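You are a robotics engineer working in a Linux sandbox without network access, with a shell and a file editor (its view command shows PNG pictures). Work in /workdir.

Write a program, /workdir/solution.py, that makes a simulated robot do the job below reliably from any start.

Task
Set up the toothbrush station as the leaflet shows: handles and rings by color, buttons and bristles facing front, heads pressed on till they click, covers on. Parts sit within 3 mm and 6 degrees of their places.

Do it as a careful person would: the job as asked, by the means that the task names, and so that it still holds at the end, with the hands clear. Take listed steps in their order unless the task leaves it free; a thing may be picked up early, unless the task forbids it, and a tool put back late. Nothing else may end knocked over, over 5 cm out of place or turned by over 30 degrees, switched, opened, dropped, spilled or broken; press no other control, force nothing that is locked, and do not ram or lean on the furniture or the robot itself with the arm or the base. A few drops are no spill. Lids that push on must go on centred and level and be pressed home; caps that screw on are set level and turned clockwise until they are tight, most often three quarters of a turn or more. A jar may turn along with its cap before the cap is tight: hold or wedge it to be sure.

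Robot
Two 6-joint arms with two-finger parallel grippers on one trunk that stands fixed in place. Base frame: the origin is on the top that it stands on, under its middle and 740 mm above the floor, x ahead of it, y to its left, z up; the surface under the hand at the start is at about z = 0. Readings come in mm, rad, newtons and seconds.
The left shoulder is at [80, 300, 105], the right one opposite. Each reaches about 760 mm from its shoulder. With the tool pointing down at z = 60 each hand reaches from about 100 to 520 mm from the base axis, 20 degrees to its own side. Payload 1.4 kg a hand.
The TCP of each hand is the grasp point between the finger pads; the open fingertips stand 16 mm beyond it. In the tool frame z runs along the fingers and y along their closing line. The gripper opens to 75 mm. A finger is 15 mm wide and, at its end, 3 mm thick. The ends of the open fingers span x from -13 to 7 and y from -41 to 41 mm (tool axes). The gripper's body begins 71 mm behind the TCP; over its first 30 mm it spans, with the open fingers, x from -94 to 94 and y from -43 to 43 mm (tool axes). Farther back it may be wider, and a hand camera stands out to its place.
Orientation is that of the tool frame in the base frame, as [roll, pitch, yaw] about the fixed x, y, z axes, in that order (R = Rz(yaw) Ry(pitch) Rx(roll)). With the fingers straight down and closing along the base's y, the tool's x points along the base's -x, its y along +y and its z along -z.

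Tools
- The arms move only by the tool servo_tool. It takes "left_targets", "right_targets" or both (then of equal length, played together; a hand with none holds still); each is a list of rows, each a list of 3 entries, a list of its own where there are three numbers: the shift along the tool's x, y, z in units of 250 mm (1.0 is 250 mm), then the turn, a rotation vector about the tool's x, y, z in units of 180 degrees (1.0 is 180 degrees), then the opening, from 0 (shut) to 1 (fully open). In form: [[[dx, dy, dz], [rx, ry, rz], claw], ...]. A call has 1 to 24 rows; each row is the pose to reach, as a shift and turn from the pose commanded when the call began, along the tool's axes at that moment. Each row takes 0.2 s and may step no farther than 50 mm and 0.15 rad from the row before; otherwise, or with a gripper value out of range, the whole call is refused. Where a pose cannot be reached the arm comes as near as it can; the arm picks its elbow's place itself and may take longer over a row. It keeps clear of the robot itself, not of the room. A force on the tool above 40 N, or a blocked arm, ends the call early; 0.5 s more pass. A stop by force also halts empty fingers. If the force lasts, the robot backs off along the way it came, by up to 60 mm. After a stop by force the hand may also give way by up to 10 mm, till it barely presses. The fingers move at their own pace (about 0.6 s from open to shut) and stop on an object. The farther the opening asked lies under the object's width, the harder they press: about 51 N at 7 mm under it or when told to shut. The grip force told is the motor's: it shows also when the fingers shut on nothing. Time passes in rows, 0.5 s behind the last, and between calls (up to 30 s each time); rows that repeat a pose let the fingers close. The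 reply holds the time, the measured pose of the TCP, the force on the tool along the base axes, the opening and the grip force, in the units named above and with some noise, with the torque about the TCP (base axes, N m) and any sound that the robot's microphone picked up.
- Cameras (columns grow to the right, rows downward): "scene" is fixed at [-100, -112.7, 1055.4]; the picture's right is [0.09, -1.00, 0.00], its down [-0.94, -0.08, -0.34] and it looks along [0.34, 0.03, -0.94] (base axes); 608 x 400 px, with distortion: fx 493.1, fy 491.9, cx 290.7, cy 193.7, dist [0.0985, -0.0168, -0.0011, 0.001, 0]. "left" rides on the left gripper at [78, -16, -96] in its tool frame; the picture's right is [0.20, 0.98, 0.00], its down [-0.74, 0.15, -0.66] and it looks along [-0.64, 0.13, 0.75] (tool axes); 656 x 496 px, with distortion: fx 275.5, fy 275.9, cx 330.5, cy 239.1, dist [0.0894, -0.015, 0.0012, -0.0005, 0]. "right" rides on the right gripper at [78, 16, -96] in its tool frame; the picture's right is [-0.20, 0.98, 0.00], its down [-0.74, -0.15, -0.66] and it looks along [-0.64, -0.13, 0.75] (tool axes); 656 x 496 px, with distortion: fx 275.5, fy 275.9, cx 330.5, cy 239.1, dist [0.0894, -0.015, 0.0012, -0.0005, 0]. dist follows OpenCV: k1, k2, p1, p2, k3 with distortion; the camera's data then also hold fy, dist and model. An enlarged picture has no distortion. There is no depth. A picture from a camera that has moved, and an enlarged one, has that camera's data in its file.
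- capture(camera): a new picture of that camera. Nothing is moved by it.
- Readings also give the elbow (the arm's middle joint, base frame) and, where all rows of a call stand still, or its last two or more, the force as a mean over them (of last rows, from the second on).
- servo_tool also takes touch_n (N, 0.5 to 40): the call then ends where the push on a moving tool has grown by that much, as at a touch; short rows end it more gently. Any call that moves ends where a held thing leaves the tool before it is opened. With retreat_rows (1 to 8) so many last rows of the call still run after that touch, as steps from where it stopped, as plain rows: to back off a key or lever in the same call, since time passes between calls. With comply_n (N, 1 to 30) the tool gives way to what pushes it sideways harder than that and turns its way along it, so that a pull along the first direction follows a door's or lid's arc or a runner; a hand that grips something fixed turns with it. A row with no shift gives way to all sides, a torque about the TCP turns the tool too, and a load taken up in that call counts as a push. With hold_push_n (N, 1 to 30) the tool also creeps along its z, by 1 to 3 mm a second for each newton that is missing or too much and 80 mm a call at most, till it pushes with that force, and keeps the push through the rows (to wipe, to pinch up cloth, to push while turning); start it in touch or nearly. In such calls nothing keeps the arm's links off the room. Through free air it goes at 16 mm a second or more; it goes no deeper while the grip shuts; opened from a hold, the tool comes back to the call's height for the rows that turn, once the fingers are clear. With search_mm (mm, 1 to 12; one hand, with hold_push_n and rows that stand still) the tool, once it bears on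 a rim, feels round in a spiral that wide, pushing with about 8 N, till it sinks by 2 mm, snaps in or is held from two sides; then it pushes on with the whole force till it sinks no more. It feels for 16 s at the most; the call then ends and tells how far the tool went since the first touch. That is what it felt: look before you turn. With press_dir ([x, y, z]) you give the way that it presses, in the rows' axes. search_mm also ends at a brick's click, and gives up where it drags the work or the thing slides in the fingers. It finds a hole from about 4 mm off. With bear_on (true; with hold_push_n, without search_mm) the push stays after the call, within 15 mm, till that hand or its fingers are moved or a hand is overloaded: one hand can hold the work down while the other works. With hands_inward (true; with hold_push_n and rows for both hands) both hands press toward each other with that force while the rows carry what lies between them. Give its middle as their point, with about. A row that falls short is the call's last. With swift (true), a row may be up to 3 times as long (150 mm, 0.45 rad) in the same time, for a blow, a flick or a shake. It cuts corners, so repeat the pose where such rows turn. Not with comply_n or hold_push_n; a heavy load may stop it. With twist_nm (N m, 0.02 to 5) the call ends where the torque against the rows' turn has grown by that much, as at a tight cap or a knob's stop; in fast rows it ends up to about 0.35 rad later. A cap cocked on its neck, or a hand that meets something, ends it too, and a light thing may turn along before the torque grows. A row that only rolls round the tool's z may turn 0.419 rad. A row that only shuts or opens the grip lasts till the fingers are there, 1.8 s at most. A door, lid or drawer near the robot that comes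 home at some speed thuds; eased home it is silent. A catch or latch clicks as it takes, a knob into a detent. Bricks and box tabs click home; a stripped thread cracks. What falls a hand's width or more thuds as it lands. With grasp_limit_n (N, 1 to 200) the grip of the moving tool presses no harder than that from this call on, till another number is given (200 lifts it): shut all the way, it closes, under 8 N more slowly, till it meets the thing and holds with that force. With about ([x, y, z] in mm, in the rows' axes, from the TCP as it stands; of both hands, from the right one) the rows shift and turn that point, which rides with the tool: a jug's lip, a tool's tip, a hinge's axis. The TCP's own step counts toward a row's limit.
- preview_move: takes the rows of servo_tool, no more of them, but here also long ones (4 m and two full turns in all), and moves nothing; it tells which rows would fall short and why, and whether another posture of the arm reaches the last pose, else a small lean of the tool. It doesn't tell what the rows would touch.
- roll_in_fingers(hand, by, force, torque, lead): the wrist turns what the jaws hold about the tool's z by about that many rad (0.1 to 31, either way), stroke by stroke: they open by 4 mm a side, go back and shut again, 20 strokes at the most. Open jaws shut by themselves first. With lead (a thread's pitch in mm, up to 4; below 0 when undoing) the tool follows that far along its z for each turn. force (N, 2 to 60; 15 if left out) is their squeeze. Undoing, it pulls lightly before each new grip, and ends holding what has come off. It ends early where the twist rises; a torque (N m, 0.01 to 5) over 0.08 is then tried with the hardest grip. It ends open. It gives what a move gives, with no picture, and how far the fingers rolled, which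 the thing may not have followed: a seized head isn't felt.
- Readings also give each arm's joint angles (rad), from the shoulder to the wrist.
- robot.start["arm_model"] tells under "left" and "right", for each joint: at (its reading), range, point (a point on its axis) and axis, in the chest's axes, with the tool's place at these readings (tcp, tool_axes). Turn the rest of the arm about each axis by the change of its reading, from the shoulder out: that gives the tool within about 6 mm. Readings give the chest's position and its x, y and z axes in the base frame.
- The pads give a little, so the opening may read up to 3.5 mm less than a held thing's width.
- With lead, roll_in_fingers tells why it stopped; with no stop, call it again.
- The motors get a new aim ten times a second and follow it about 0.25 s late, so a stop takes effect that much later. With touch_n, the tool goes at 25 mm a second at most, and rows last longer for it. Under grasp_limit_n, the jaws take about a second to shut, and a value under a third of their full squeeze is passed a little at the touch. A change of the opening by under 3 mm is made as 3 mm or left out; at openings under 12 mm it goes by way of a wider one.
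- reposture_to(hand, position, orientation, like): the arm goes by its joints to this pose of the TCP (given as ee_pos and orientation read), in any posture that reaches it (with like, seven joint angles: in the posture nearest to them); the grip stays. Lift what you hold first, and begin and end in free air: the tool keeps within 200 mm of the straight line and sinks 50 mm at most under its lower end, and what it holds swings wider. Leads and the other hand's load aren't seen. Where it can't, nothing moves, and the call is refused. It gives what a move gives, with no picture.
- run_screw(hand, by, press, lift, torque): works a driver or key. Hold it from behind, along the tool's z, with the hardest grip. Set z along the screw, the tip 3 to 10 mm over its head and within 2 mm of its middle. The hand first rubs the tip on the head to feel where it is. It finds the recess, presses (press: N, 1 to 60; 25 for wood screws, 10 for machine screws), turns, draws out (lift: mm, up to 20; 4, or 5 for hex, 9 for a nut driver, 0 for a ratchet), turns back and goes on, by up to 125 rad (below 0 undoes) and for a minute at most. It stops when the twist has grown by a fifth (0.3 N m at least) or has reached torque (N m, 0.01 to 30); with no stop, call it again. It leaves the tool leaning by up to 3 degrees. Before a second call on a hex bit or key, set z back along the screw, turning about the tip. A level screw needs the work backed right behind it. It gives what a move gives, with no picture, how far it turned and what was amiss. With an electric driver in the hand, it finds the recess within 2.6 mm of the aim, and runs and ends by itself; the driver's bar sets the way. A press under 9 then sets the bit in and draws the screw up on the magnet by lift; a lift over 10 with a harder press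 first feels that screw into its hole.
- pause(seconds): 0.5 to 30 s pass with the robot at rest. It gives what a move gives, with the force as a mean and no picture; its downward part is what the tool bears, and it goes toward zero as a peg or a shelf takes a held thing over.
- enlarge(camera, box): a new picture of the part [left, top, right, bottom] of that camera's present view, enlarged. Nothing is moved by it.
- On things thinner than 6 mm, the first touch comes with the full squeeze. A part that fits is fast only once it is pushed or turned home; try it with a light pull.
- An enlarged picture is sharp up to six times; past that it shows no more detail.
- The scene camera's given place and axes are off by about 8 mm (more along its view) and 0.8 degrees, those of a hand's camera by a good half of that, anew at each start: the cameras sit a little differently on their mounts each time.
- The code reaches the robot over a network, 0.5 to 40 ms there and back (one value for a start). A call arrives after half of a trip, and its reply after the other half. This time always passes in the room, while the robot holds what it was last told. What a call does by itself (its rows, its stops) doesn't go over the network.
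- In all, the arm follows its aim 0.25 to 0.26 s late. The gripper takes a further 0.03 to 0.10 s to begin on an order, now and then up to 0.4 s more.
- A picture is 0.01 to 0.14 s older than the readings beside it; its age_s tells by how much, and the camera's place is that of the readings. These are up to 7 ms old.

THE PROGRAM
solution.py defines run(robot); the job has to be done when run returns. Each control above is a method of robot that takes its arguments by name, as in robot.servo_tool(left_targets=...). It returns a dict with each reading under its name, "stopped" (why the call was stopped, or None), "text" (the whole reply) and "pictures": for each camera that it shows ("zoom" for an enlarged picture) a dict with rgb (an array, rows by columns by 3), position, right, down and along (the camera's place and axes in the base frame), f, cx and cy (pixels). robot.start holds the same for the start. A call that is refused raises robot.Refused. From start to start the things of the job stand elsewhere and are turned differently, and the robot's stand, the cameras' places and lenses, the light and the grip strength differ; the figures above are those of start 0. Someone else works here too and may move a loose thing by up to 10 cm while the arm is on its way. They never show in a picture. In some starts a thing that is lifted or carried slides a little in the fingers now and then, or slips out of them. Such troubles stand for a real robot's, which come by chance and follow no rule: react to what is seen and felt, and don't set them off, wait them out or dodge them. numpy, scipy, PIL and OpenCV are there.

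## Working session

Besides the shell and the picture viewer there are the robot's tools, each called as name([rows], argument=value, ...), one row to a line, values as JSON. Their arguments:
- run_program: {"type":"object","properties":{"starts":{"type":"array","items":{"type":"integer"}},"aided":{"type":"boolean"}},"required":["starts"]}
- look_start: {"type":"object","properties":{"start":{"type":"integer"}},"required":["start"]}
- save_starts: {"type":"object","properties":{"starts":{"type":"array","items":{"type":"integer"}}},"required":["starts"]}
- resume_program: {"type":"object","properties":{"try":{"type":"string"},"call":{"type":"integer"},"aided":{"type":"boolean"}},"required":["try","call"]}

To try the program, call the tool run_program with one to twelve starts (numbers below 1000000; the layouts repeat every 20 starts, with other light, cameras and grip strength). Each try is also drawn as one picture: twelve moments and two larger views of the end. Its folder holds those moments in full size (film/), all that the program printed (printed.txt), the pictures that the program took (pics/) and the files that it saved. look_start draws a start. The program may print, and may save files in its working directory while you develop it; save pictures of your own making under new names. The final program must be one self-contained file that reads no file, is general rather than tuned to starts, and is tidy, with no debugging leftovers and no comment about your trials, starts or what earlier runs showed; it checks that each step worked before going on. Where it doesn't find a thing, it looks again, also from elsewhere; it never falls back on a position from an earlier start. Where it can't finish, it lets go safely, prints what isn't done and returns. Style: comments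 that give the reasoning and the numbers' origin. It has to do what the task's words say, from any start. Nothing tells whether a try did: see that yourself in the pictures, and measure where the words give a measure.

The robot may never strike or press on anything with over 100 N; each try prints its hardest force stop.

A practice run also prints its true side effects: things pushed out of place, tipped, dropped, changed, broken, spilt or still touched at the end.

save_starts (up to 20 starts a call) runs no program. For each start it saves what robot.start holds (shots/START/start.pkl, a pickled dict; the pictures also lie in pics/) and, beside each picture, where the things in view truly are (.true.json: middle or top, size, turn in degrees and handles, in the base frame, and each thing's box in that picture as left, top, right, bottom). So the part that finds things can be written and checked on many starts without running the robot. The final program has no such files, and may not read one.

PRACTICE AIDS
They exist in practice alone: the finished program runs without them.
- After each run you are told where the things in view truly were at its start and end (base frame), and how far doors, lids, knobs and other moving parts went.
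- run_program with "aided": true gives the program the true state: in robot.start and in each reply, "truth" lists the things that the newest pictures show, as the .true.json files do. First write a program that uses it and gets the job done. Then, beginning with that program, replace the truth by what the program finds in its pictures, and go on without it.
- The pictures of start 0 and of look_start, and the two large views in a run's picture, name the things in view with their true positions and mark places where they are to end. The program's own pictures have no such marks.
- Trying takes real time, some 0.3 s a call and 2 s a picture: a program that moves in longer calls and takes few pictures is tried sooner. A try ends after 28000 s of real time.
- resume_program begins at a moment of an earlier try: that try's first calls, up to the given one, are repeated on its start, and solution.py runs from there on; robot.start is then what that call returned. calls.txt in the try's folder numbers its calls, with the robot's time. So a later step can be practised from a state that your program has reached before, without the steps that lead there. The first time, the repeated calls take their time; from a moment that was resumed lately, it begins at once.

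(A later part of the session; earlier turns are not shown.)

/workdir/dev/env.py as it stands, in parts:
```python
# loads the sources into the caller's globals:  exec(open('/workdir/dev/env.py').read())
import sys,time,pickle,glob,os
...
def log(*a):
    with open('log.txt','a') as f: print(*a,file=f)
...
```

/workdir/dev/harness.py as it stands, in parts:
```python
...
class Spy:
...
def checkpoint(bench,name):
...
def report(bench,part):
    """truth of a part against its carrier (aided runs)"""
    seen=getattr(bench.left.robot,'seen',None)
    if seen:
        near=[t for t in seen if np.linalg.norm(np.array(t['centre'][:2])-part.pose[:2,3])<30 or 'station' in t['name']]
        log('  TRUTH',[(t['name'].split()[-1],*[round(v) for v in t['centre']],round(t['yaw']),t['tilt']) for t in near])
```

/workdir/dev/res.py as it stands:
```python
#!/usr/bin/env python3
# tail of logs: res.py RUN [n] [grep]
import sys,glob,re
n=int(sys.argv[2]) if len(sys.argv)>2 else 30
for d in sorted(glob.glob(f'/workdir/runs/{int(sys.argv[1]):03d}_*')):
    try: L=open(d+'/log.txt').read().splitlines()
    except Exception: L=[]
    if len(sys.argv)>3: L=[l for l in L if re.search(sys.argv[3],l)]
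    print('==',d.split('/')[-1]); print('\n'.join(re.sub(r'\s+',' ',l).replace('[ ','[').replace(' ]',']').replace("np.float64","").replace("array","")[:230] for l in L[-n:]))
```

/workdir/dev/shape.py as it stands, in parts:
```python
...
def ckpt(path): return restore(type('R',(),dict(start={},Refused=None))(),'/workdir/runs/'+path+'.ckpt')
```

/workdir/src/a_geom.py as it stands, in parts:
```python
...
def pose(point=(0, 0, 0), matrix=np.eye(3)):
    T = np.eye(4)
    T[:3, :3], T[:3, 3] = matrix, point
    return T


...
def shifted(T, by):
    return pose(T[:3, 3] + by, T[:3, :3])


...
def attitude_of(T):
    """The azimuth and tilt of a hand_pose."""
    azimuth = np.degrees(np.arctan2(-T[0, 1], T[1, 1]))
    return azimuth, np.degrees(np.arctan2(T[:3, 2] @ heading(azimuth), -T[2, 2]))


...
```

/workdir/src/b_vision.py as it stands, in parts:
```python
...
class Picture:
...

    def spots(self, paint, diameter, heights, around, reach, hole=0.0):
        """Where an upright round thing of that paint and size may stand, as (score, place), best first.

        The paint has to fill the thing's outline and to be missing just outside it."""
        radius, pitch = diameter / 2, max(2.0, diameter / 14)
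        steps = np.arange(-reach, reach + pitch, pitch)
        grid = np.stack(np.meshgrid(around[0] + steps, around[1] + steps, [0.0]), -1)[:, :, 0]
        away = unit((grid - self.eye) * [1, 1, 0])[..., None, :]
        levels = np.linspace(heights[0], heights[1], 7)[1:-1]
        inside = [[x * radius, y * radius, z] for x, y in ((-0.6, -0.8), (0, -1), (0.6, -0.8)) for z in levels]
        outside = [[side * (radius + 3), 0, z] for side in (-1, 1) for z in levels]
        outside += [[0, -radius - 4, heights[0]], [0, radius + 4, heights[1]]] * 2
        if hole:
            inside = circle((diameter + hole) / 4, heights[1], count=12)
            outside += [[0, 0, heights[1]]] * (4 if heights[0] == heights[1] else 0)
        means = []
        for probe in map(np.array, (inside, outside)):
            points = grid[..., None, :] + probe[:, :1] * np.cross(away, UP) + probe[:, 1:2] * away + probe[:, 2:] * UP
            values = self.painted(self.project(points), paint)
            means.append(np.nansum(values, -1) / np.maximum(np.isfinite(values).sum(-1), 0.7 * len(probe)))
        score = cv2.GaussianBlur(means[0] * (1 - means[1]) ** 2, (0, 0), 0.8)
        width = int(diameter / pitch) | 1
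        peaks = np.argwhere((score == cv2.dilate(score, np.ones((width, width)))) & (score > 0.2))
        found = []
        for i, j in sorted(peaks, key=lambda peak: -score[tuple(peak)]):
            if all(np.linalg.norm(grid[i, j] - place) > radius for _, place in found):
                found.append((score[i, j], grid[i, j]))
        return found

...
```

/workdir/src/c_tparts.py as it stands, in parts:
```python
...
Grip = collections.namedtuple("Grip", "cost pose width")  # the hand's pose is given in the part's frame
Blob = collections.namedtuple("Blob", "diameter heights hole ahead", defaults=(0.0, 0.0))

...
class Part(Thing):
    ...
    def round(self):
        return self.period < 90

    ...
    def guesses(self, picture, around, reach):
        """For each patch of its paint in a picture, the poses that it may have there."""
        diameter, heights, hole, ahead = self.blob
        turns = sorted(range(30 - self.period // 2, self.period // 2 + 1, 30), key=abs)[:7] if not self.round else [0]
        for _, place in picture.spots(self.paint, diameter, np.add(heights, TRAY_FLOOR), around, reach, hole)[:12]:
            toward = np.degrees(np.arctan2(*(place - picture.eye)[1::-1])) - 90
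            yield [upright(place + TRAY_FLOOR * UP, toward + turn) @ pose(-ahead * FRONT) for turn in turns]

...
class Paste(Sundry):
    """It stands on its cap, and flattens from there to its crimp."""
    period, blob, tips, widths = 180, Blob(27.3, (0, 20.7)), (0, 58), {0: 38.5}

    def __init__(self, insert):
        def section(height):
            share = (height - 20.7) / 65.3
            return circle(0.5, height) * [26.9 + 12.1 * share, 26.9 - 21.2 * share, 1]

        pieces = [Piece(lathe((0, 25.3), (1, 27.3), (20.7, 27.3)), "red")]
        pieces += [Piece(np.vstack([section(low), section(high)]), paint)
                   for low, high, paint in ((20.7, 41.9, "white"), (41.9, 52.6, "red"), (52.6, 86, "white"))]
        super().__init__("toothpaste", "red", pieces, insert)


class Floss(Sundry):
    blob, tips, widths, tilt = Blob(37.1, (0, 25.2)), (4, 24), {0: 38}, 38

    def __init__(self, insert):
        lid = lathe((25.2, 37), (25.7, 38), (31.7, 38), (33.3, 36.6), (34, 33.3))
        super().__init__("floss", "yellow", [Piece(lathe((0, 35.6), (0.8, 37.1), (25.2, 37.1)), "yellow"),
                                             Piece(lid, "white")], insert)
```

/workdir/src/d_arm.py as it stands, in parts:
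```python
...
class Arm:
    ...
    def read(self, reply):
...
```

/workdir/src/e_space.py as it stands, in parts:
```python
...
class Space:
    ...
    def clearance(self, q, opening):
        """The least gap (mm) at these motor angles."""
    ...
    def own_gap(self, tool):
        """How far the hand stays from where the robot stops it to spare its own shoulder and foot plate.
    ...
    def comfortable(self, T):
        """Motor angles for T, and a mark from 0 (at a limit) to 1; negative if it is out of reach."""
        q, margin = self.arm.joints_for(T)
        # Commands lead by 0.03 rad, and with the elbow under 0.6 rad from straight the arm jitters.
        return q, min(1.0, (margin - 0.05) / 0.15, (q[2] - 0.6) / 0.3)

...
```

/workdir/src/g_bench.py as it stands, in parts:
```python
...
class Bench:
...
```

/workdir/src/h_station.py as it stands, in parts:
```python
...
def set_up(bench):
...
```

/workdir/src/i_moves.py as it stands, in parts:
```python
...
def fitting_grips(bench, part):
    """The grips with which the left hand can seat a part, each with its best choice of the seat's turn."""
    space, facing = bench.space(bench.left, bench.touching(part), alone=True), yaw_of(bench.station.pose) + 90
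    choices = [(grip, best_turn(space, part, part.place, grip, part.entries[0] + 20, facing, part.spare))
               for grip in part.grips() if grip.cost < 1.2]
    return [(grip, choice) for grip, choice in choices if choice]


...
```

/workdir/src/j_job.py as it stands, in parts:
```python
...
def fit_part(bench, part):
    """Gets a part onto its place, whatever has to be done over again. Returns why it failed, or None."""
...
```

```bash
cd /workdir && cat src/i_moves.py
```

```text
# ----------------------------------------------------------------------------------------------
# Taking a part
# ----------------------------------------------------------------------------------------------
SPARE = 18.0  # mm by which the fingers open wider than the part


def best_turn(space, part, where, grip, rise, facing, spare=SPARE):
    """The best way to have a grip on a part at a pose, or at one that looks the same, and rise mm over it."""
    options = []
    for alike in part.alike(where):
        T = alike @ grip.pose
        off = abs(wrap(attitude_of(T)[0] - facing))
        if off < 125:
            options.append((off / 120, [T, shifted(T, rise * UP)], alike))
    return space.best(options, grip.width + spare)


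def fitting_grips(bench, part):
    """The grips with which the left hand can seat a part, each with its best choice of the seat's turn."""
    space, facing = bench.space(bench.left, bench.touching(part), alone=True), yaw_of(bench.station.pose) + 90
    choices = [(grip, best_turn(space, part, part.place, grip, part.entries[0] + 20, facing, part.spare))
               for grip in part.grips() if grip.cost < 1.2]
    return [(grip, choice) for grip, choice in choices if choice]


def plan(bench, part, where, grips):
    """The best of the fitting grips for a part that stands at a pose: (mark, grip, pose, place), or None."""
    space, facing = bench.space(bench.left, [part], alone=True), bench.radial(bench.left, where[:3, 3])
    best = None
    for grip, there in sorted(grips, key=lambda entry: entry[0].cost - entry[1].mark):
        if best is None or 2 + there.mark - grip.cost > best[0]:
            here = best_turn(space, part, where, grip, part.lift(grip), facing)
            if here and (best is None or here.mark + there.mark - grip.cost > best[0]):
                best = here.mark + there.mark - grip.cost, grip, here.note, there.note
    return best


def grasp(bench, arm, part, grip, standard, spare=SPARE):
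    """Comes down on a part, looking twice on the way in case it has been moved, and shuts the fingers."""
    def over(height):
        return shifted(upright(part.pose[:3, 3], yaw_of(part.pose)) @ grip.pose, height * UP)

    top = over(part.lift(grip))
    bench.travel(arm, top, grip.width + spare)
    check_neighbours(bench, arm, part)
    if examine(bench, arm, part, 7) < standard:
        raise Lost("the %s isn't where it was" % part.name)
    space = bench.space(arm, bench.touching(part) if engaged(part) else [part])
    if space.best([(0, [over(0), over(20)])], grip.width + spare, least=1) is None:
        raise Trouble("the %s can't be reached from this side" % part.name)
    arm.move(over(part.lift(grip) - 10), over(14), step=18)
    if examine(bench, arm, part, 3) < standard:
        arm.move(top, step=18)
        raise Lost("the %s isn't where it was" % part.name)
    arm.move(over(0), step=7)
    arm.settle(over(0), within=0.9, tries=2)
    arm.grip(0, grasp_limit_n=part.squeeze)
    log('  gripped',round(arm.opening,1),over(0)[:3,3]-arm.tool[:3,3],attitude_of(arm.tool))
    # The pads give by up to 3.5 mm.
    if not -4 < arm.opening - grip.width < 2:
        arm.grip(grip.width + spare)
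        arm.move(top, step=18)
        raise Lost("the fingers missed the %s" % part.name)
    # The fingers centre it between them.
    arm.load, arm.hold = part, inverse(arm.tool) @ part.pose
    arm.hold[1, 3] = 0


def take(bench, arm, part, grip, standard):
    grasp(bench, arm, part, grip, standard)
    arm.move(shifted(arm.tool, 26 * UP), shifted(arm.tool, 42 * UP), step=9)
    examine(bench, arm, part, 3)


def let_go(arm, spare):
    """Opens the fingers by so many mm and draws them away."""
    arm.relax()
    arm.grip(arm.opening + 1 + spare)
    # Out of the insert's pockets the way is straight up.
    first, back = shifted(arm.tool, 12 * UP), unit(UP - arm.tool[:3, 2])
    arm.move(first, shifted(first, 45 * back), step=12)


def set_down(bench, arm, where):
    """Stands the held part at a pose."""
    part = arm.load
    bench.travel(arm, shifted(where @ inverse(arm.hold), 45 * UP))
    examine(bench, arm, part, 3)
    goal = where @ inverse(arm.hold)
    arm.move(shifted(goal, 5 * UP), step=12)
    arm.settle(shifted(goal, 4 * UP), arm.hold[:3, 3], 1.5, 1)
    # The arm's heights are 2 mm uncertain; that much too deep presses with 1 N.
    arm.nudge(shifted(goal, -2.5 * UP), arm.hold[:3, 3], learn=False)
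    let_go(arm, 14)
    part.pose = upright([*part.pose[:2, 3], where[2, 3]], yaw_of(part.pose))


def free_places(bench, arm, part):
    """Poses at which a part could stand for a while, the handiest for this arm and the left one first."""
    others = bench.space(bench.left, [part], alone=True)
    points = skin(part.pieces, 9)
    row = carry(bench.station.pose, ROW_MIDDLE)[1]
    spots = [np.array([x, y, 0.0]) for x in range(215, 450, 22) for y in np.arange(row - 45, row + 400, 22)]
    # 280 mm from its shoulder an arm has the most ways to grip.
    spots.sort(key=lambda spot: sum((np.linalg.norm(spot - each.chain.base) - 280) ** 2 for each in (arm, bench.left))
               + (spot[0] - 320) ** 2)
    for spot in spots:
        x, y, _ = carry(inverse(bench.tray.pose), spot)
        floor = TRAY_FLOOR if abs(x) < 123 and -211 < y < 35 else 0.0
        for yaw in range(0, part.period, 30):
            where = upright(spot + floor * UP, yaw)
            if others.gap_to(carry(where, points)) > 12:
                yield where


def restage(bench, arm, part, grips, standard):
    """Has an arm stand a part where, and turned so that, the left hand can take it with a fitting grip."""
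    space, facing = bench.space(arm, [part], alone=True), bench.radial(arm, part.pose[:3, 3])
    picks = [(grip, best_turn(space, part, part.pose, grip, part.lift(grip), facing)) for grip in part.grips()]
    picks = sorted(((grip, here) for grip, here in picks if here), key=lambda entry: entry[0].cost - entry[1].mark)
    ways = []
    for where in free_places(bench, arm, part) if picks else ():
        facing = bench.radial(arm, where[:3, 3])
        puts = ((grip, here, best_turn(space, part, where, grip, 45, facing)) for grip, here in picks)
        grip, here, there = next((put for put in puts if put[2]), (None, None, None))
        onward = there and plan(bench, part, where, grips)
        if onward:
            ways.append((onward[0] + here.mark + there.mark - grip.cost, grip, here.note, there.note))
            if len(ways) == 12:
                break
    if not ways:
        raise Trouble("the %s can't be gripped where it stands" % part.name)
    _, grip, part.pose, where = max(ways, key=lambda way: way[0])
    log('  restage',arm.side,part.name,round(_,1),attitude_of(grip.pose),where[:3,3],yaw_of(where))
    bench.make_way(arm)
    take(bench, arm, part, grip, standard)
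    if arm is bench.right:
        bench.travel(bench.left, PARKS["left"])
    set_down(bench, arm, where)


def fetch(bench, part, standard):
    """Gets a part into the left hand, with a grip that can seat it."""
    grips = fitting_grips(bench, part)
    if not grips:
        raise Trouble("the place of the %s is out of reach" % part.name)
    # Heads are all alike, and so are covers: the one that is easiest to take will do.
    twins = [other for other in bench.parts if type(other) is type(part) and other.paint == part.paint
             and not other.seated and other.pose is not None]
    plans = [plan(bench, twin, twin.pose, grips) for twin in twins]
    best = max(range(len(twins)), key=lambda i: plans[i][0] if plans[i] else -9 - (twins[i] is not part))
    part.pose, twins[best].pose, chosen = twins[best].pose, part.pose, plans[best]
    if chosen is None:
        restage(bench, bench.nearer(part.pose[:3, 3]), part, grips, standard)
        chosen = plan(bench, part, part.pose, grips)
        if chosen is None:
            raise Trouble("the %s can't be gripped where it stands" % part.name)
    _, grip, part.pose, place = chosen
    log('  plan',round(chosen[0],2),attitude_of(grip.pose),attitude_of(place@grip.pose))
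    part.seat = inverse(part.carrier.pose) @ place
    bench.make_way(bench.left)
    take(bench, bench.left, part, grip, standard)


# ----------------------------------------------------------------------------------------------
# Seating a part. The left hand holds it, and the right one lends its camera.
# ----------------------------------------------------------------------------------------------
def underlay(bench, part):
    """What shows where a part's place is."""
    return bench.stack(part) or [bench.station]


def watch(bench, part, working):
    """Posts the right camera where it sees a part's way onto its place aslant to the left hand's
    pose working. Returns False if the place isn't where it was."""
    arm = bench.right
    points = carry(part.place, np.outer([part.entries[-1] - 12, part.entries[0] + 15], UP))
    middle = points.mean(0)
    hand = fingers_at(working, 45) + [Thing(PALM + [CAMERAS["left"]], working)]
    blockers = [other for other in bench.parts if other.seated and other not in bench.stack(part)]
    facing = attitude_of(working)[0]

    def serves(T):
        lens = copy.copy(arm.lens)
        lens.pose, lens.hand = T @ arm.mount, fingers_at(T, 75) + [Thing(PALM, T)]
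        sight = middle - lens.eye
        aslant = abs(wrap(np.degrees(np.arctan2(sight[1], sight[0])) - facing, 180))
        return (aslant > 28 and np.linalg.norm(sight) < 360 and lens.shows(lens.project(points), 40).all()
                and not lens.hidden(cube(middle, np.array([6, 6, 12])), blockers).any())

    space = bench.space(arm, extra=hand + [Thing(PALM, shifted(working, 45 * UP))])
    if not (serves(arm.tool) and space.clearance(arm.q, 75) > 15):
        options = []
        for aslant, rise, distance, tilt, turn in itertools.product(
                (45, -45, 35, -35, 55, -55), (22, 32), (260, 300, 340), (20, 32, 44), (0, -25, 25)):
            azimuth = facing + 180 + aslant
            eye = middle + distance * (np.sin(np.radians(rise)) * UP - np.cos(np.radians(rise)) * heading(azimuth))
            T = hand_pose(eye, azimuth + turn, tilt) @ pose(-arm.mount[:3, 3])
            if abs(wrap(azimuth + turn - bench.radial(arm, T[:3, 3]))) < 100 and serves(T):
                cost = abs(abs(aslant) - 45) / 40 + (distance - 260) / 200 + (rise - 22) / 50 + abs(turn) / 250
                options.append((cost, [T]))
        choice = space.best(options, 75, least=15)
        log('  post',len(options),choice and (round(choice.mark,2),choice.poses[0][:3,3],attitude_of(choice.poses[0])))
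        bench.travel(arm, choice.poses[0] if choice else PARKS["right"], 75)
        if choice is None:
            return True
    # The two arms disagree by some millimetres: what the left one knows of the place settles that.
    arm.correction, under = None, underlay(bench, part)
    picture = arm.look(np.vstack([cube(middle - 20 * UP, 45), carry(part.place, part.view(0))]))
    before, freedom = picture.pose, Freedom(picture, 6, 0.5, middle)
    fit([(picture, thing) for thing in under], [freedom], narrowing(9), bench.things)
    arm.correction = picture.pose @ inverse(before)
    share = max(picture.support(thing, bench.things)[0] for thing in under)
    log('  watch',freedom.moved[:3],round(share,2),picture.n)
    return share > 0.45


def measure(bench, part, points, doubt, loose):
    """Finds a part and what lies under it in enlarged pictures of the points.

    The station with all on it may be doubt mm off, and the part loose mm. Returns their supports."""
    arm, right = bench.arms
    pictures = [arm.look(points)]
    stack, under, middle = bench.stack(part), underlay(bench, part), points.mean(0)
    fixed = [bench.station] + [other for other in bench.parts if other.seated and other is not part]
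    freedoms = [in_fingers(arm, part, loose) if arm.load is part else Freedom(part, loose, loose),
                Freedom(fixed, doubt, 0.4, middle)]
    if stack:
        # A handle has 2 degrees of play in its socket.
        freedoms.append(Freedom(stack, 0.3, (1, 1, 2), stack[0].pose[:3, 3]))
    if right.correction is not None:
        pictures.append(right.look(points))
        pictures[1].hand += pictures[0].hand
        freedoms.append(Freedom(pictures[1], doubt, 0.3, middle))
    before = pictures[-1].pose
    fit([(picture, thing) for picture in pictures for thing in [part] + under], freedoms,
        narrowing(max(doubt, loose)), bench.things)
    if right.correction is not None:
        right.correction = pictures[1].pose @ inverse(before) @ right.correction
    if arm.load is part:
        arm.hold = inverse(arm.tool) @ part.pose
    shares = [[picture.support(thing, bench.things)[0] for picture in pictures] for thing in [part] + under]
    off = inverse(part.place) @ part.pose
    log('  measure',off[:3,3],np.degrees(rotvec(off[:3,:3])),'moved',*[f.moved[:3].round(1) for f in freedoms],np.round(shares,2).tolist(),pictures[0].n)
    return max(shares[0]), np.max(shares[1:])


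def offset(part):
    """How far a part's foot is beside its place and over it."""
    foot = carry(inverse(part.place), part.pose[:3, 3])
    return np.linalg.norm(foot[:2]), foot[2]


def astray(part):
    """The farthest that a corner of a part's foot is beside its place."""
    foot = part.pieces[0].corners[part.pieces[0].corners[:, 2] == 0]
    if part.round:
        return offset(part)[0]
    return np.linalg.norm((carry(inverse(part.place) @ part.pose, foot) - foot)[:, :2], axis=1).max()


def engaged(part):
    """Whether a part is on or in its place, if not yet home."""
    beside, over = offset(part)
    return beside < 8 and -8 < over < part.entries[0] + 1.5


def hand_for(arm, height):
    """The hand's pose that has its part so high over its place."""
    return arm.load.place @ pose(height * UP) @ inverse(arm.hold)


def bring(bench, part):
    """Carries the held part over its place."""
    arm = bench.left
    for _ in range(3):
        if watch(bench, part, hand_for(arm, 0)):
            bench.travel(arm, hand_for(arm, part.entries[0] + 18))
            place = carry(part.place, part.view(part.entries[0] - 10))
            if measure(bench, part, np.vstack([place, extent(part.pieces, part.pose, 4)]), 4, 3)[1] > 0.45:
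                return
            arm.move(shifted(arm.tool, 25 * UP))
        bench.locate_station(bench.right)
    raise Trouble("the place of the %s can't be made out" % part.name)


def thread(bench, part, entry):
    """Centres the held part 3 mm over an entry and lowers it past that. False if it keeps catching."""
    arm = bench.left
    for _ in range(4):
        for _ in range(3):
            arm.settle(hand_for(arm, entry + 3), arm.hold[:3, 3])
            measure(bench, part, carry(part.place, part.view(entry)), 1.5, 0.7)
            if astray(part) < (part.slack if entry == part.entries[-1] else 1.8) and offset(part)[1] < entry + 6:
                break
        # 6 mm of lead press with 3 N, too little to harm anything if the part does catch.
        arm.nudge(hand_for(arm, entry - 6), arm.hold[:3, 3], learn=False)
        log('  thread',entry,np.round(offset(part),1),arm.force)
        if offset(part)[1] < entry - 3:
            return True
    return False


def push_home(bench, part):
    """Lowers the threaded part and presses it, harder each time that it stops short of a snap."""
    arm, forces = bench.left, list(part.pushes)
    arm.snapped = False
    if not part.snaps:
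        arm.move(hand_for(arm, 1), step=5, force=np.zeros(3))
    while forces and not arm.snapped:
        height = offset(part)[1]
        arm.press(hand_for(arm, max(height - 3, -1)), forces[0], arm.hold[:3, 3])
        log('  press',forces[0],carry(inverse(part.place),part.pose[:3,3]),arm.force,round(arm.opening,1),arm.snapped)
        if not 2 < offset(part)[1] < height - 2:
            forces.pop(0)
    arm.relax()


def askew(bench, part):
    return 0.0 if part.round else wrap(yaw_of(part.pose) - yaw_of(bench.station.pose), part.period)


def is_home(part):
    """Within 2 mm of the task's 3, and level with its place: an insert on its fence leans by 1.6 degrees or more."""
    beside, over = offset(part)
    return beside < 2.3 and over < 1.8 and lean_of(inverse(part.place) @ part.pose) < (1.3 if part.height < 20 and not part.round else 4.5)


def square_up(bench, part):
    """Turns the seated part, still held, till it faces the way the station does."""
    arm = bench.left
    for _ in range(3):
        log('  askew',round(askew(bench, part),1))
        if abs(askew(bench, part)) < 1.5:
            return
        turn = pose(part.pose[:3, 3]) @ upright((0, 0, 0), -askew(bench, part)) @ pose(-part.pose[:3, 3])
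        arm.move(turn @ arm.tool, step=4, force=-2 * UP, point=arm.hold[:3, 3])
        measure(bench, part, whole(part), 1.5, 1)


def whole(part):
    return np.vstack([extent(part.pieces, part.pose, 8), carry(part.place, part.view(0))])


def seat(bench, part):
    """Fits the held part on its place and lets it go."""
    arm = bench.left
    if not engaged(part):
        bring(bench, part)
    for attempt in range(3):
        if all(thread(bench, part, entry) for entry in part.entries
               if offset(part)[1] > entry - 3 or (attempt and entry == part.entries[-1] and not part.snaps)):
            push_home(bench, part)
            measure(bench, part, whole(part), 1.5, 2)
            if arm.snapped or is_home(part):
                square_up(bench, part)
                let_go(arm, part.spare)
                return
    arm.move(hand_for(arm, part.entries[0] + 18), step=8)
    raise Trouble("the %s doesn't go onto its place" % part.name)


def regrip(bench, part, standard):
    """Takes hold again of a part that is on its place but not right."""
    grips = fitting_grips(bench, part)
    if not grips:
        raise Trouble("the place of the %s is out of reach" % part.name)
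    grip, there = max(grips, key=lambda entry: entry[1].mark - entry[0].cost)
    part.seat = inverse(part.carrier.pose) @ there.note
    part.pose = min(part.alike(part.pose), key=lambda where: gap(where, part.place)[1])
    watch(bench, part, part.pose @ grip.pose)
    grasp(bench, bench.left, part, grip, standard, part.spare + 4)


def check(bench, part):
    """Looks whether a part that has been let go sits right."""
    share = measure(bench, part, whole(part), 2, 2)[0]
    if share < 0.5:
        raise Lost("the %s has left its place" % part.name)
    if not is_home(part) or abs(askew(bench, part)) > 4:
        raise Trouble("the %s doesn't sit right" % part.name)
    part.seated = True
```

```bash
cd /workdir && python3 - <<'E'
import re
p='src/b_vision.py'; s=open(p).read()
s=s.replace('''    def spots(self, paint, diameter, heights, around, reach, hole=0.0):
        """Where an upright round thing of that paint and size may stand, as (score, place), best first.

        The paint has to fill the thing's outline and to be missing just outside it."""''','''    def spots(self, paint, diameter, heights, around, reach, hole=0.0, capped=False):
        """Where an upright round thing of that paint and size may stand, as (score, place), best first.

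        The paint has to fill the thing's outline, or its near wall if something else caps it, and to
        be missing just outside."""''')
s=s.replace('''        inside = [[x * radius, y * radius, z] for x, y in ((-0.6, -0.8), (0, -1), (0.6, -0.8)) for z in levels]''','''        inside = [[x * radius, y * radius * capped, z] for x, y in ((-0.6, -0.8), (0, -1), (0.6, -0.8)) for z in levels]''')
open(p,'w').write(s)
p='src/c_tparts.py'; s=open(p).read()
s=s.replace('''"diameter heights hole ahead", defaults=(0.0, 0.0))''','''"diameter heights hole ahead capped", defaults=(0.0, 0.0, False))''')
s=s.replace('''        diameter, heights, hole, ahead = self.blob
''','''        diameter, heights, hole, ahead, capped = self.blob
''')
s=s.replace('''        for _, place in picture.spots(self.paint, diameter, np.add(heights, TRAY_FLOOR), around, reach, hole)[:12]:''','''        spots = picture.spots(self.paint, diameter, np.add(heights, TRAY_FLOOR), around, reach, hole, capped)
        for _, place in spots[:12]:''')
s=s.replace("Blob(27.3, (0, 20.7)), (0, 58)","Blob(27.3, (0, 20.7), capped=True), (0, 58)")
s=s.replace("Blob(37.1, (0, 25.2)), (4, 24)","Blob(37.1, (0, 25.2), capped=True), (4, 24)")
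open(p,'w').write(s)
E
cat > solution.py <<'E'
exec(open('/workdir/dev/env.py').read())
@guarded
def run(robot):
    bench=Bench(Spy(robot)); set_up(bench); checkpoint(bench,'setup')
    for i,part in enumerate(bench.parts):
        log('PART',part.name)
        why=fit_part(bench,part); log('DONE' if why is None else 'FAILED',part.name,why)
        if part.pose is not None: report(bench,part)
        checkpoint(bench,'p%d'%i)
        if why: break
E
python3 -c "
exec(open('/workdir/solution.py').read()); print('ok')"
```

```text
ok
```

run_program(starts=[0], aided=true)

```text
start 0: the program ran to its end; ended at 993 s after 797 calls; force stops 0; side effects: none; picture: runs/023_start0/film.png
truly, at the start (base frame, mm): toothbrush station middle [306.0, -97.0, 18.0], turned -84.0 degrees; drip insert middle [236.0, -435.0, 12.0], turned -101.0 degrees; rinsing tumbler middle [318.0, -518.0, 40.0], turned -101.0 degrees; travel toothpaste middle [345.0, -385.0, 47.0], turned -101.0 degrees; floss pot middle [332.0, -450.0, 21.0], turned -101.0 degrees; blue brush handle middle [403.0, 160.0, 74.0], turned -90.0 degrees; blue name ring middle [282.0, 220.0, 9.0], turned -90.0 degrees; bristle cover middle [222.0, 265.0, 19.0], turned 28.0 degrees; pink brush handle middle [403.0, 280.0, 74.0], turned -90.0 degrees; pink name ring middle [282.0, 100.0, 9.0], turned -90.0 degrees; bristle cover middle [225.0, 220.0, 19.0], turned -90.0 degrees; green brush handle middle [403.0, 100.0, 74.0], turned -90.0 degrees; green name ring middle [282.0, 280.0, 9.0], turned -90.0 degrees; bristle cover middle [225.0, 160.0, 19.0], turned -90.0 degrees; orange brush handle middle [403.0, 220.0, 74.0], turned -90.0 degrees; orange name ring middle [282.0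, 160.0, 9.0], turned -90.0 degrees
truly, at the end (base frame, mm): toothbrush station middle [211.0, -17.0, 18.0], turned 178.0 degrees; drip insert middle [236.0, -435.0, 12.0], turned -101.0 degrees; rinsing tumbler middle [318.0, -518.0, 40.0], turned -101.0 degrees; travel toothpaste middle [345.0, -385.0, 47.0], turned -101.0 degrees; floss pot middle [332.0, -450.0, 21.0], turned -101.0 degrees; blue brush handle middle [305.0, -57.0, 82.0], turned 177.0 degrees; blue name ring middle [306.0, -58.0, 129.0], turned -163.0 degrees; bristle cover middle [113.0, -46.0, 188.0], turned -3.0 degrees; pink brush handle middle [242.0, -55.0, 82.0], turned 177.0 degrees; pink name ring middle [242.0, -55.0, 129.0], turned -129.0 degrees; bristle cover middle [179.0, -50.0, 188.0], turned 178.0 degrees; green brush handle middle [178.0, -53.0, 82.0], turned 177.0 degrees; green name ring middle [177.0, -53.0, 129.0], turned 174.0 degrees; bristle cover middle [305.0, -53.0, 188.0], turned 178.0 degrees; orange brush handle middle [114.0, -51.0, 82.0], turned 174.0 degrees; orange name ring middle [114.0, -51.0, 129.0], turned -159.0 degrees
```

```bash
cd /workdir && python3 dev/res.py 23 200 'PART|DONE|FAILED|TROUBLE|STOP|CHECK|Error|restage|askew|gone' | cut -c1-150
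```

```text
== 023_start0
CHECKPOINT setup call 92 clock None {'servo_tool': (52, 160), 'capture': (20, 22), 'enlarge': (20, 22)} cpu 41
PART blue handle
 askew -0.2
DONE blue handle None
CHECKPOINT p0 call 128 clock None {'servo_tool': (73, 228), 'capture': (21, 23), 'enlarge': (34, 33)} cpu 46
PART pink handle
 askew -0.2
DONE pink handle None
CHECKPOINT p1 call 161 clock None {'servo_tool': (93, 290), 'capture': (22, 24), 'enlarge': (46, 42)} cpu 52
PART green handle
 askew -0.3
DONE green handle None
CHECKPOINT p2 call 194 clock None {'servo_tool': (113, 349), 'capture': (23, 25), 'enlarge': (58, 50)} cpu 57
PART orange handle
 askew 0.3
DONE orange handle None
CHECKPOINT p3 call 232 clock None {'servo_tool': (136, 428), 'capture': (24, 26), 'enlarge': (72, 61)} cpu 64
PART blue ring
 askew 0.0
DONE blue ring None
CHECKPOINT p4 call 274 clock None {'servo_tool': (161, 518), 'capture': (25, 26), 'enlarge': (88, 74)} cpu 68
PART pink ring
 askew 0.0
DONE pink ring None
CHECKPOINT p5 call 313 clock None {'servo_tool': (185, 597), 'capture': (26, 27), 'enlarge': (102, 86)} cpu 73
PART green ring
 askew 0.0
DONE green ring None
CHECKPOINT p6 call 350 clock None {'servo_tool': (207, 665), 'capture': (27, 28), 'enlarge': (116, 97)} cpu 77
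PART orange ring
 askew 0.0
DONE orange ring None
CHECKPOINT p7 call 391 clock None {'servo_tool': (231, 738), 'capture': (28, 29), 'enlarge': (132, 111)} cpu 81
PART head of the blue brush
 askew -0.6
DONE head of the blue brush None
CHECKPOINT p8 call 424 clock None {'servo_tool': (251, 820), 'capture': (29, 30), 'enlarge': (144, 120)} cpu 86
PART head of the pink brush
 askew -0.6
DONE head of the pink brush None
CHECKPOINT p9 call 459 clock None {'servo_tool': (273, 909), 'capture': (30, 31), 'enlarge': (156, 130)} cpu 91
PART head of the green brush
 askew 0.3
DONE head of the green brush None
CHECKPOINT p10 call 492 clock None {'servo_tool': (293, 991), 'capture': (31, 32), 'enlarge': (168, 141)} cpu 96
PART head of the orange brush
 TROUBLE the head of the orange brush isn't where it was 496
 askew -0.4
DONE head of the orange brush None
CHECKPOINT p11 call 541 clock None {'servo_tool': (321, 1112), 'capture': (34, 34), 'enlarge': (186, 159)} cpu 107
PART cover of the blue brush
 askew -0.7
DONE cover of the blue brush None
CHECKPOINT p12 call 578 clock None {'servo_tool': (343, 1213), 'capture': (35, 35), 'enlarge': (200, 172)} cpu 112
PART cover of the pink brush
 askew 0.4
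DONE cover of the pink brush None
CHECKPOINT p13 call 608 clock None {'servo_tool': (360, 1297), 'capture': (36, 36), 'enlarge': (212, 182)} cpu 116
PART cover of the green brush
 askew 0.2
DONE cover of the green brush None
CHECKPOINT p14 call 648 clock None {'servo_tool': (383, 1397), 'capture': (37, 37), 'enlarge': (228, 196)} cpu 122
PART cover of the orange brush
 restage left cover of the orange brush 5.3 ((180.0), (25.999999999999996)) [325. 209.32 4.] -150.00000000000003
 TROUBLE the cover of the orange brush doesn't go onto its place 749
 askew -5.0
 askew -0.4
DONE cover of the orange brush None
CHECKPOINT p15 call 797 clock None {'servo_tool': (492, 1878), 'capture': (40, 39), 'enlarge': (265, 225)} cpu 137
PART drip insert
 TROUBLE the drip insert can't be gripped where it stands 797
 TROUBLE the drip insert can't be gripped where it stands 797
 TROUBLE the drip insert can't be gripped where it stands 797
 TROUBLE the drip insert can't be gripped where it stands 797
 TROUBLE the drip insert can't be gripped where it stands 797
 TROUBLE the drip insert can't be gripped where it stands 797
 TROUBLE the drip insert can't be gripped where it stands 797
FAILED drip insert the drip insert can't be gripped where it stands
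CHECKPOINT p16 call 797 clock None {'servo_tool': (492, 1878), 'capture': (40, 39), 'enlarge': (265, 225)} cpu 187
```

View /workdir/runs/023_start0/film.png

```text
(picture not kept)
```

```bash
cd /workdir && python3 dev/res.py 23 2000 | awk '/PART head of the orange/,/DONE head of the orange/' | cut -c1-190; python3 dev/res.py 23 2000 | awk '/PART cover of the orange/,/DONE cover of the orange/' | cut -c1-190; python3 dev/res.py 23 2000 | awk '/==/,/CHECKPOINT setup/' | grep -v drag | cut -c1-150
```

```text
PART head of the orange brush
 plan 3.43 ((90.0), (34.00000000000001)) ((-91.50223594581122), (33.85876316956942))
 examine head of the orange brush [355.59 101.54 2.23] -72.7 0.4 moved [7.26 -3.59 -0.94] [-0.09 -0.22 14.62] 0.53 496
 TROUBLE the head of the orange brush isn't where it was 496
 scan head of the orange brush [350.8 100.56] 0.89 (([352.67, 103.32, 3.53]), -90) 499
 plan 3.45 ((90.0), (34.00000000000001)) ((-91.50223594581124), (33.85876316956947))
 examine head of the orange brush [355.55 101. 2.13] -90.6 1.0 moved [2.88 -2.33 -1.4] [-0.29 0.78 -0.77] 0.91 502
 examine head of the orange brush [355.46 100.67 1.67] -88.7 1.7 moved [-0.09 -0.32 -0.46] [0.05 0.72 1.88] 0.85 504
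 gripped 10.1 [-0.97 0.74 -0.33] ((1.3703532521391228), (34.27351876989336))
 examine head of the orange brush [353.98 100.14 44.38] -87.5 2.3 moved [0.67 0.48 -0.69] [-0.2 0.67 -1.37] 0.84 508
 watch [-1.88 -2.41 -2.44] 0.91 509
 measure [-3.24 -0.81 33.99] [-0.09 0.29 -0.76] moved [-0.2 -0.1 0.3] [-1.8 -0.7 1.8] [-0. -0. 0.] [-1. 1. 0.4] [[0.88, 0.93], [0.67, 0.74], [0.82, 0.88]] 512
 measure [0.3 -1.01 19.84] [-0.41 0.24 0.35] moved [0. -0.1 -0.3] [-0. -0.2 0.] [-0. -0. 0.] [0.3 -0.1 0.2] [[0.99, 0.96], [0.66, 0.66], [0.78, 0.81]] 515
 measure [0.46 -0.74 20.] [-0.72 0.31 0.68] moved [0.1 -0. -0.2] [0.1 -0. -0.1] [0. -0. -0.] [-0. 0.1 -0.1] [[0.98, 0.96], [0.65, 0.64], [0.83, 0.81]] 518
 measure [0.06 -0.65 20.28] [-0.69 0.51 0.76] moved [0.1 -0. -0.1] [0.1 -0.1 0.2] [0. -0. 0.] [0.1 -0. 0.1] [[0.99, 0.96], [0.65, 0.68], [0.82, 0.8]] 523
 thread 18.2 [1.4 14.1] [1.2 -1.9 1.7]
 press 8 [0.33 -1.76 10.47] [-1.4 -0.9 6.5] 10.1 False
 press 8 [0.36 -2.5 7.28] [0. -2.3 7.5] 10.1 False
 press 8 [0.18 -1.78 5.02] [-0.9 -2.9 8.5] 10.1 False
 press 8 [-0.01 -0.05 4.64] [-0.3 -2.7 10.6] 10.1 False
 press 14 [-0.01 -2.19 2.03] [-0.6 -1.2 14.5] 10.1 False
 press 14 [-0.24 -1.4 1.8] [-0.4 -1.3 16.8] 10.1 False
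 press 19 [-0.05 -4.69 -3.42] [-0.7 -0.7 16.3] 10.1 False
 press 24 [-0.42 -6.87 -9.26] [-0.6 -3.4 22.3] 10.1 True
 measure [0.06 -0.25 -0.31] [-0.37 -0.39 0.56] moved [0.1 0. 0.2] [0.1 0.7 -0.5] [0. 0. -0.] [-0.8 -0.3 -0.6] [[0.87, 0.91], [1.0, 0.98], [0.75, 0.83]] 535
 askew -0.4
 measure [0.13 0.14 -0.06] [0.09 -0.26 -0.23] moved [1.9 -0.3 -0.8] [0.8 0. -0.2] [0. 0. -0.] [1.4 1. 0.2] [[0.93, 0.92], [0.98, 0.98], [0.82, 0.83]] 540
DONE head of the orange brush None
PART cover of the orange brush
 restage left cover of the orange brush 5.3 ((180.0), (25.999999999999996)) [325. 209.32 4.] -150.00000000000003
 examine cover of the orange brush [235.42 267.94 1.61] -151.7 0.6 moved [3.98 -0.96 -1.14] [0.3 0.02 -0.42] 1.0 652
 examine cover of the orange brush [235.66 266.9 1.91] -151.6 0.8 moved [0.24 -1.04 0.29] [0.19 0.1 0.1] 1.0 654
 gripped 22.0 [-0.6 -0.03 1.16] ((28.93282479819169), (25.899953121119513))
 examine cover of the orange brush [234.15 265.74 45.05] -152.1 1.6 moved [-0.03 0.78 -0.57] [0.25 1.61 0.05] 0.98 658
 examine cover of the orange brush [326.16 209.88 49.75] -149.2 0.5 moved [0.07 0.07 -0.1] [0.09 0.26 -0.44] 1.0 660
 plan 3.65 ((90.0), (34.00000000000001)) ((-92.98257970154668), (34.22490901555522))
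 examine cover of the orange brush [326.15 208.19 1.12] -150.1 0.2 moved [1. -1.15 -2.88] [0.1 -0.12 -0.33] 0.99 668
 examine cover of the orange brush [326.41 207.46 1.04] -148.2 0.3 moved [0.26 -0.73 -0.07] [0.1 -0.15 1.91] 0.91 670
 gripped 19.1 [-0.58 -0.47 0.23] ((-57.79660458292337), (33.86923967128986))
 examine cover of the orange brush [327.1 208.97 43.02] -146.9 0.7 moved [-0.23 0.36 -0.37] [-0.51 0.39 -1.24] 0.95 674
 post 185 None
 measure [-1.59 -2.97 44.2] [-5.68 -0.85 -0.39] moved [-1.3 0.2 1.4] [-0.1 -1.3 0.4] [-0. -0. 0.] [[0.95], [0.0], [0.76], [0.85]] 678
 measure [-0.73 -0.95 27.58] [-0.09 0.16 -0.12] moved [0.1 0.1 0.1] [-0. -0.2 0.7] [-0. -0. 0.] [[0.89], [0.0], [0.0], [0.88]] 683
 measure [0.12 -0.66 27.69] [0.07 -0.48 0.59] moved [0. 0. 0.] [-0.1 -0.1 -0.] [-0. -0. -0.] [[0.92], [0.0], [0.0], [0.89]] 685
 thread 26.5 [7.8 28.5] [-0.4 -1.6 3.9]
 measure [-0.42 0.36 28.43] [0.41 -0.57 0.79] moved [0. 0. 0.] [0.1 -0.1 -0.1] [0. -0. -0.] [[0.94], [0.0], [0.0], [0.89]] 690
 thread 26.5 [1. 27.7] [-0.6 -0.2 0.7]
 measure [0.02 -0.98 28.24] [0.61 -0.12 -0.83] moved [-0. 0. 0.] [0.4 -0.1 0.2] [0. -0. 0.] [[0.94], [0.0], [0.0], [0.87]] 695
 measure [0.12 -0.49 27.61] [0.61 -0.39 -0.55] moved [0. 0. 0.] [0. -0.1 -0.1] [0. -0. -0.] [[0.92], [0.0], [0.0], [0.87]] 699
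 thread 26.5 [1. 27.4] [-0.9 1.9 -1.4]
 measure [-0.08 -0.19 29.54] [1.09 -0.35 -0.48] moved [-0. 0. -0.] [0. -0.2 -0.1] [0. -0. -0.] [[0.96], [0.0], [0.0], [0.88]] 704
 thread 26.5 [1.6 27.8] [0. 1. 0.6]
 measure [-0.11 -0.04 28.89] [0.99 -0.45 -0.5] moved [0. 0. 0.] [0. 0. 0.] [0. 0. 0.] [[0.91], [0.0], [0.0], [0.87]] 709
 thread 26.5 [1.7 27.5] [-1.5 1. 1.6]
 measure [0.04 -1.03 27.35] [1. -0.5 -0.59] moved [0. 0. 0.] [0.1 -0.2 -0.] [0. -0. -0.] [[0.95], [0.0], [0.0], [0.87]] 714
 measure [0.01 -0.41 29.03] [1.25 -0.58 -0.38] moved [-0. 0. -0.] [0.2 -0.1 0.1] [0. -0. 0.] [[0.94], [0.0], [0.0], [0.87]] 718
 thread 26.5 [0.9 27.4] [-0.4 0.4 1.1]
 measure [-0.3 -0.04 30.33] [0.22 -0.98 -0.27] moved [-0.1 0. -0.1] [-0.1 -0.1 -0.5] [-0. -0. -0.] [[0.94], [0.0], [0.0], [0.88]] 723
 thread 26.5 [3.9 28.3] [-0.1 -0.9 2.2]
 measure [-0.32 -0.36 30.6] [0.45 -0.86 -0.31] moved [0. 0. -0.] [-0.1 -0. 0.1] [-0. -0. 0.] [[0.95], [0.0], [0.0], [0.89]] 728
 thread 26.5 [8.5 29.] [0.9 -1.6 3.3]
 measure [-0.1 -0.65 28.54] [-0.17 -0.27 0.8] moved [0.1 -0. 0.] [-0.2 0.1 0.1] [-0. 0. 0.] [[0.94], [0.0], [0.0], [0.9]] 734
 thread 26.5 [8.1 28.8] [0. -1.6 3.9]
 measure [-0.09 -0.15 28.7] [-0.41 -0.08 0.69] moved [-0. 0. 0.] [0.2 0. 0.1] [0. 0. 0.] [[0.95], [0.0], [0.0], [0.9]] 738
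 thread 26.5 [4.3 28.4] [-0.3 -1.5 2.8]
 measure [-0.04 -0.38 28.66] [0.02 0.03 0.69] moved [0. -0. -0.] [-0. -0. 0.1] [-0. -0. 0.] [[0.91], [0.0], [0.0], [0.89]] 741
 thread 26.5 [8. 28.5] [0.4 -0.7 3.2]
 measure [-0.14 -0.89 29.41] [-0.03 -0.37 1.02] moved [-0. 0. -0.] [-0.1 0. -0.2] [-0. 0. -0.] [[0.94], [0.0], [0.0], [0.9]] 745
 measure [-0.17 -0.61 29.67] [0.18 0.18 -0.21] moved [-0. 0. 0.] [0.1 -0. -0.1] [0. -0. -0.] [[0.94], [0.0], [0.0], [0.9]] 747
 thread 26.5 [8.7 28.8] [0.3 -1.7 1.8]
 TROUBLE the cover of the orange brush doesn't go onto its place 749
 examine cover of the orange brush [326.22 207.35 48.66] -179.9 5.0 moved [1.35 -0.26 -1.33] [-0.57 -5.03 0.17] 1.0 751
 plan 2.94 ((90.0), (29.999999999999996)) ((-95.77038506233845), (30.302842953319328))
 examine cover of the orange brush [328.52 206.46 1.07] 179.5 0.0 moved [0.9 0.43 -2.93] [-0.05 0.01 -0.42] 0.99 759
 examine cover of the orange brush [329.01 205.12 0.43] -178.7 0.1 moved [0.5 -1.34 -0.64] [0.05 -0.17 1.74] 0.86 761
 gripped 19.1 [-0.53 0.25 -0.24] ((-88.72946369148053), (29.96319388470062))
 examine cover of the orange brush [329.64 205.75 42.79] -177.4 0.4 moved [-0.27 0.33 -0.94] [-0.57 -0.54 -1.31] 0.92 766
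 post 186 None
 measure [0.31 1.69 44.31] [-1.92 -0.24 -0.49] moved [0. -0. -0.2] [0.7 1.5 0.1] [0. 0. 0.] [[0.85], [0.0], [0.56], [0.86]] 769
 measure [-1.12 -1.4 28.65] [-0.2 0.29 0.71] moved [0. -0. 0.1] [-0.7 -0.2 -0.] [-0. -0. -0.] [[1.0], [0.0], [0.0], [0.86]] 774
 measure [-0.26 -0.96 28.77] [-0.09 0.15 0.36] moved [0. -0. 0.] [0.1 -0.1 -0.] [0. -0. -0.] [[1.0], [0.0], [0.0], [0.86]] 776
 measure [0.36 -0.37 30.26] [0.18 0.04 0.29] moved [-0. 0. -0.] [0.1 -0.1 0.] [0. -0. 0.] [[1.0], [0.0], [0.0], [0.87]] 778
 thread 26.5 [6.8 28.6] [0.3 -1.4 4.]
 measure [0.19 0.22 28.35] [-0.03 0.12 0.32] moved [0. 0. -0.] [0.2 -0.3 -0.1] [0. -0. -0.] [[1.0], [0.0], [0.0], [0.86]] 783
 thread 26.5 [6.1 28.5] [0.4 -0.5 1.7]
 measure [0.23 -0.81 27.99] [-0.11 0.32 -0.] moved [-0. -0. -0.] [-0.1 0. 0.2] [-0. 0. 0.] [[0.99], [0.0], [0.0], [0.85]] 786
 thread 26.5 [0.9 18.5] [0.7 -0.2 -2.2]
 press 6 [0.28 -1.71 1.07] [-0.1 -0.3 6.4] 19.1 False
 measure [0.93 -0.67 0.88] [-0.61 0.42 0.23] moved [0.1 -0. -0.4] [-0.6 0.5 0.7] [-0. 0. 0.] [[0.87], [0.0], [0.65], [0.76]] 791
 askew -5.0
 measure [1.44 -0.44 0.57] [-0.96 0.76 4.59] moved [-0. 0. 0.1] [-0.4 0.4 0.3] [-0. 0. 0.] [[0.8], [0.0], [0.89], [0.73]] 793
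 askew -0.4
 measure [1.2 1.21 -0.25] [-0.91 0.81 4.29] moved [0.8 -0.5 -1.3] [0.4 0.2 -0.2] [0. 0. -0.] [[1.0], [0.74], [0.75], [0.97]] 797
DONE cover of the orange brush None
== 023_start0
 scan blue handle [412. 164.] 0.85 (([412.69, 165.62, 3.25]), -89) 24
 scan pink handle [408. 282.] 0.75 (([412.52, 284.01, 3.86]), -89) 25
 scan green handle [412. 104.] 0.8 (([412.5 , 105.47, 2.76]), -90) 26
 scan orange handle [410. 224.] 0.79 (([412.48, 224.83, 3.92]), -89) 27
station [320.25 -96.23 0.] -83.52224352563542 goal [215. -15.02 0.]
gripped 56.0 [320.58 -96.08 0.54] [320.25 -96.23 0.] 34
station [227.08 -16.6 0.] 177.22354785643262 goal [215. -15.02 0.]
gripped 56.0 [223.82 -14.9 0.89] [227.08 -16.6 0.] 3
station [224.6 -16.61 0.] 178.01418760077922 goal [215. -15.02 0.]
 scan drip insert [246.63 -436.69] 0.99 (([245.56, -437.66, 2.96]), -101) 67
 scan tumbler [326.79 -518.86] 0.91 (([326.78, -518.23, 5.03]), -137) 68
 scan toothpaste [353. -388.] 0.93 (([352.99, -386.66, 2.02]), -100) 69
 scan floss [340. -452.1] 0.9 (([340.9 , -450.82, 3.54]), -116) 70
 scan blue ring [286.55 223.] 0.96 (([290.79, 223.84, 2.5]), -79) 81
 scan pink ring [288.55 105.] 0.99 (([290.44, 104.56, 2.66]), -127) 82
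 scan green ring [288.55 283.] 0.99 (([290.58, 283.89, 3.]), -56) 83
 scan orange ring [286.55 165.] 0.99 (([290.81, 163.9 , 2.8]), -101) 84
 scan cover of the blue brush [232.55 223.] 1.0 (([234.37, 223.55, 3.17]), -89) 85
 scan cover of the pink brush [228.55 267.] 1.0 (([231.44, 268.9 , 2.75]), 29) 86
 scan cover of the green brush [234.55 163.] 1.0 (([234.47, 163.45, 2.93]), -89) 87
 scan cover of the orange brush [240.55 125.] 1.0 (([242.67, 123.38, 2.25]), -70) 88
 scan head of the blue brush [347.97 102.42] 0.88 (([348.33, 105.13, 3.17]), -87) 89
 scan head of the pink brush [346.48 223.86] 0.86 (([348.83, 223.74, 3.38]), -89) 90
 scan head of the green brush [346.47 164.04] 0.87 (([348.7 , 164.47, 3.1]), -90) 91
 scan head of the orange brush [345.99 285.52] 0.65 (([349.57, 284.06, 2.9]), -98) 92
CHECKPOINT setup call 92 clock None {'servo_tool': (52, 160), 'capture': (20, 22), 'enlarge': (20, 22)} cpu 41
```

```bash
cd /workdir && sed -n 1,46p dev/shape.py | grep -n "def " ; cat > /tmp/t1.py <<'E'
exec(open('/workdir/dev/env.py').read())
def log(*a): print(*a)
import os; os.chdir('/tmp')
bench=ckpt(23,0,'p15'); L,R=bench.arms
part=bench.sundries[0]
grips=fitting_grips(bench,part)
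print('fitting',[(np.round(attitude_of(g.pose)),round(c.mark,2)) for g,c in grips])
space=bench.space(R,[part],alone=True)
for g in part.grips():
    T=part.pose@g.pose
    for h in (0,45):
        q,m=space.comfortable(shifted(T,h*UP))
        print(np.round(attitude_of(T)),T[:3,3],round(m,2),round(space.clearance(q,g.width+SPARE),1),round(space.own_gap(shifted(T,h*UP))),end=' | ')
    print()
E
python3 /tmp/t1.py
```

```text
2:def shapefit(make,params,groups,reaches=(2,1.2,.8,.6),psd=1.0):
4:    def mv(T,x,piv): return pose(piv+x[:3],rot(x[3:]))@pose(-piv)@T
19:        def res(x):
41:def maker(f):
42:    def make(P,*a,corners=False):
46:def ckpt(path): return restore(type('R',(),dict(start={},Refused=None))(),'/workdir/runs/'+path+'.ckpt')Traceback (most recent call last):
  File "/tmp/t1.py", line 4, in <module>
    bench=ckpt(23,0,'p15'); L,R=bench.arms
TypeError: ckpt() takes 1 positional argument but 3 were given
```

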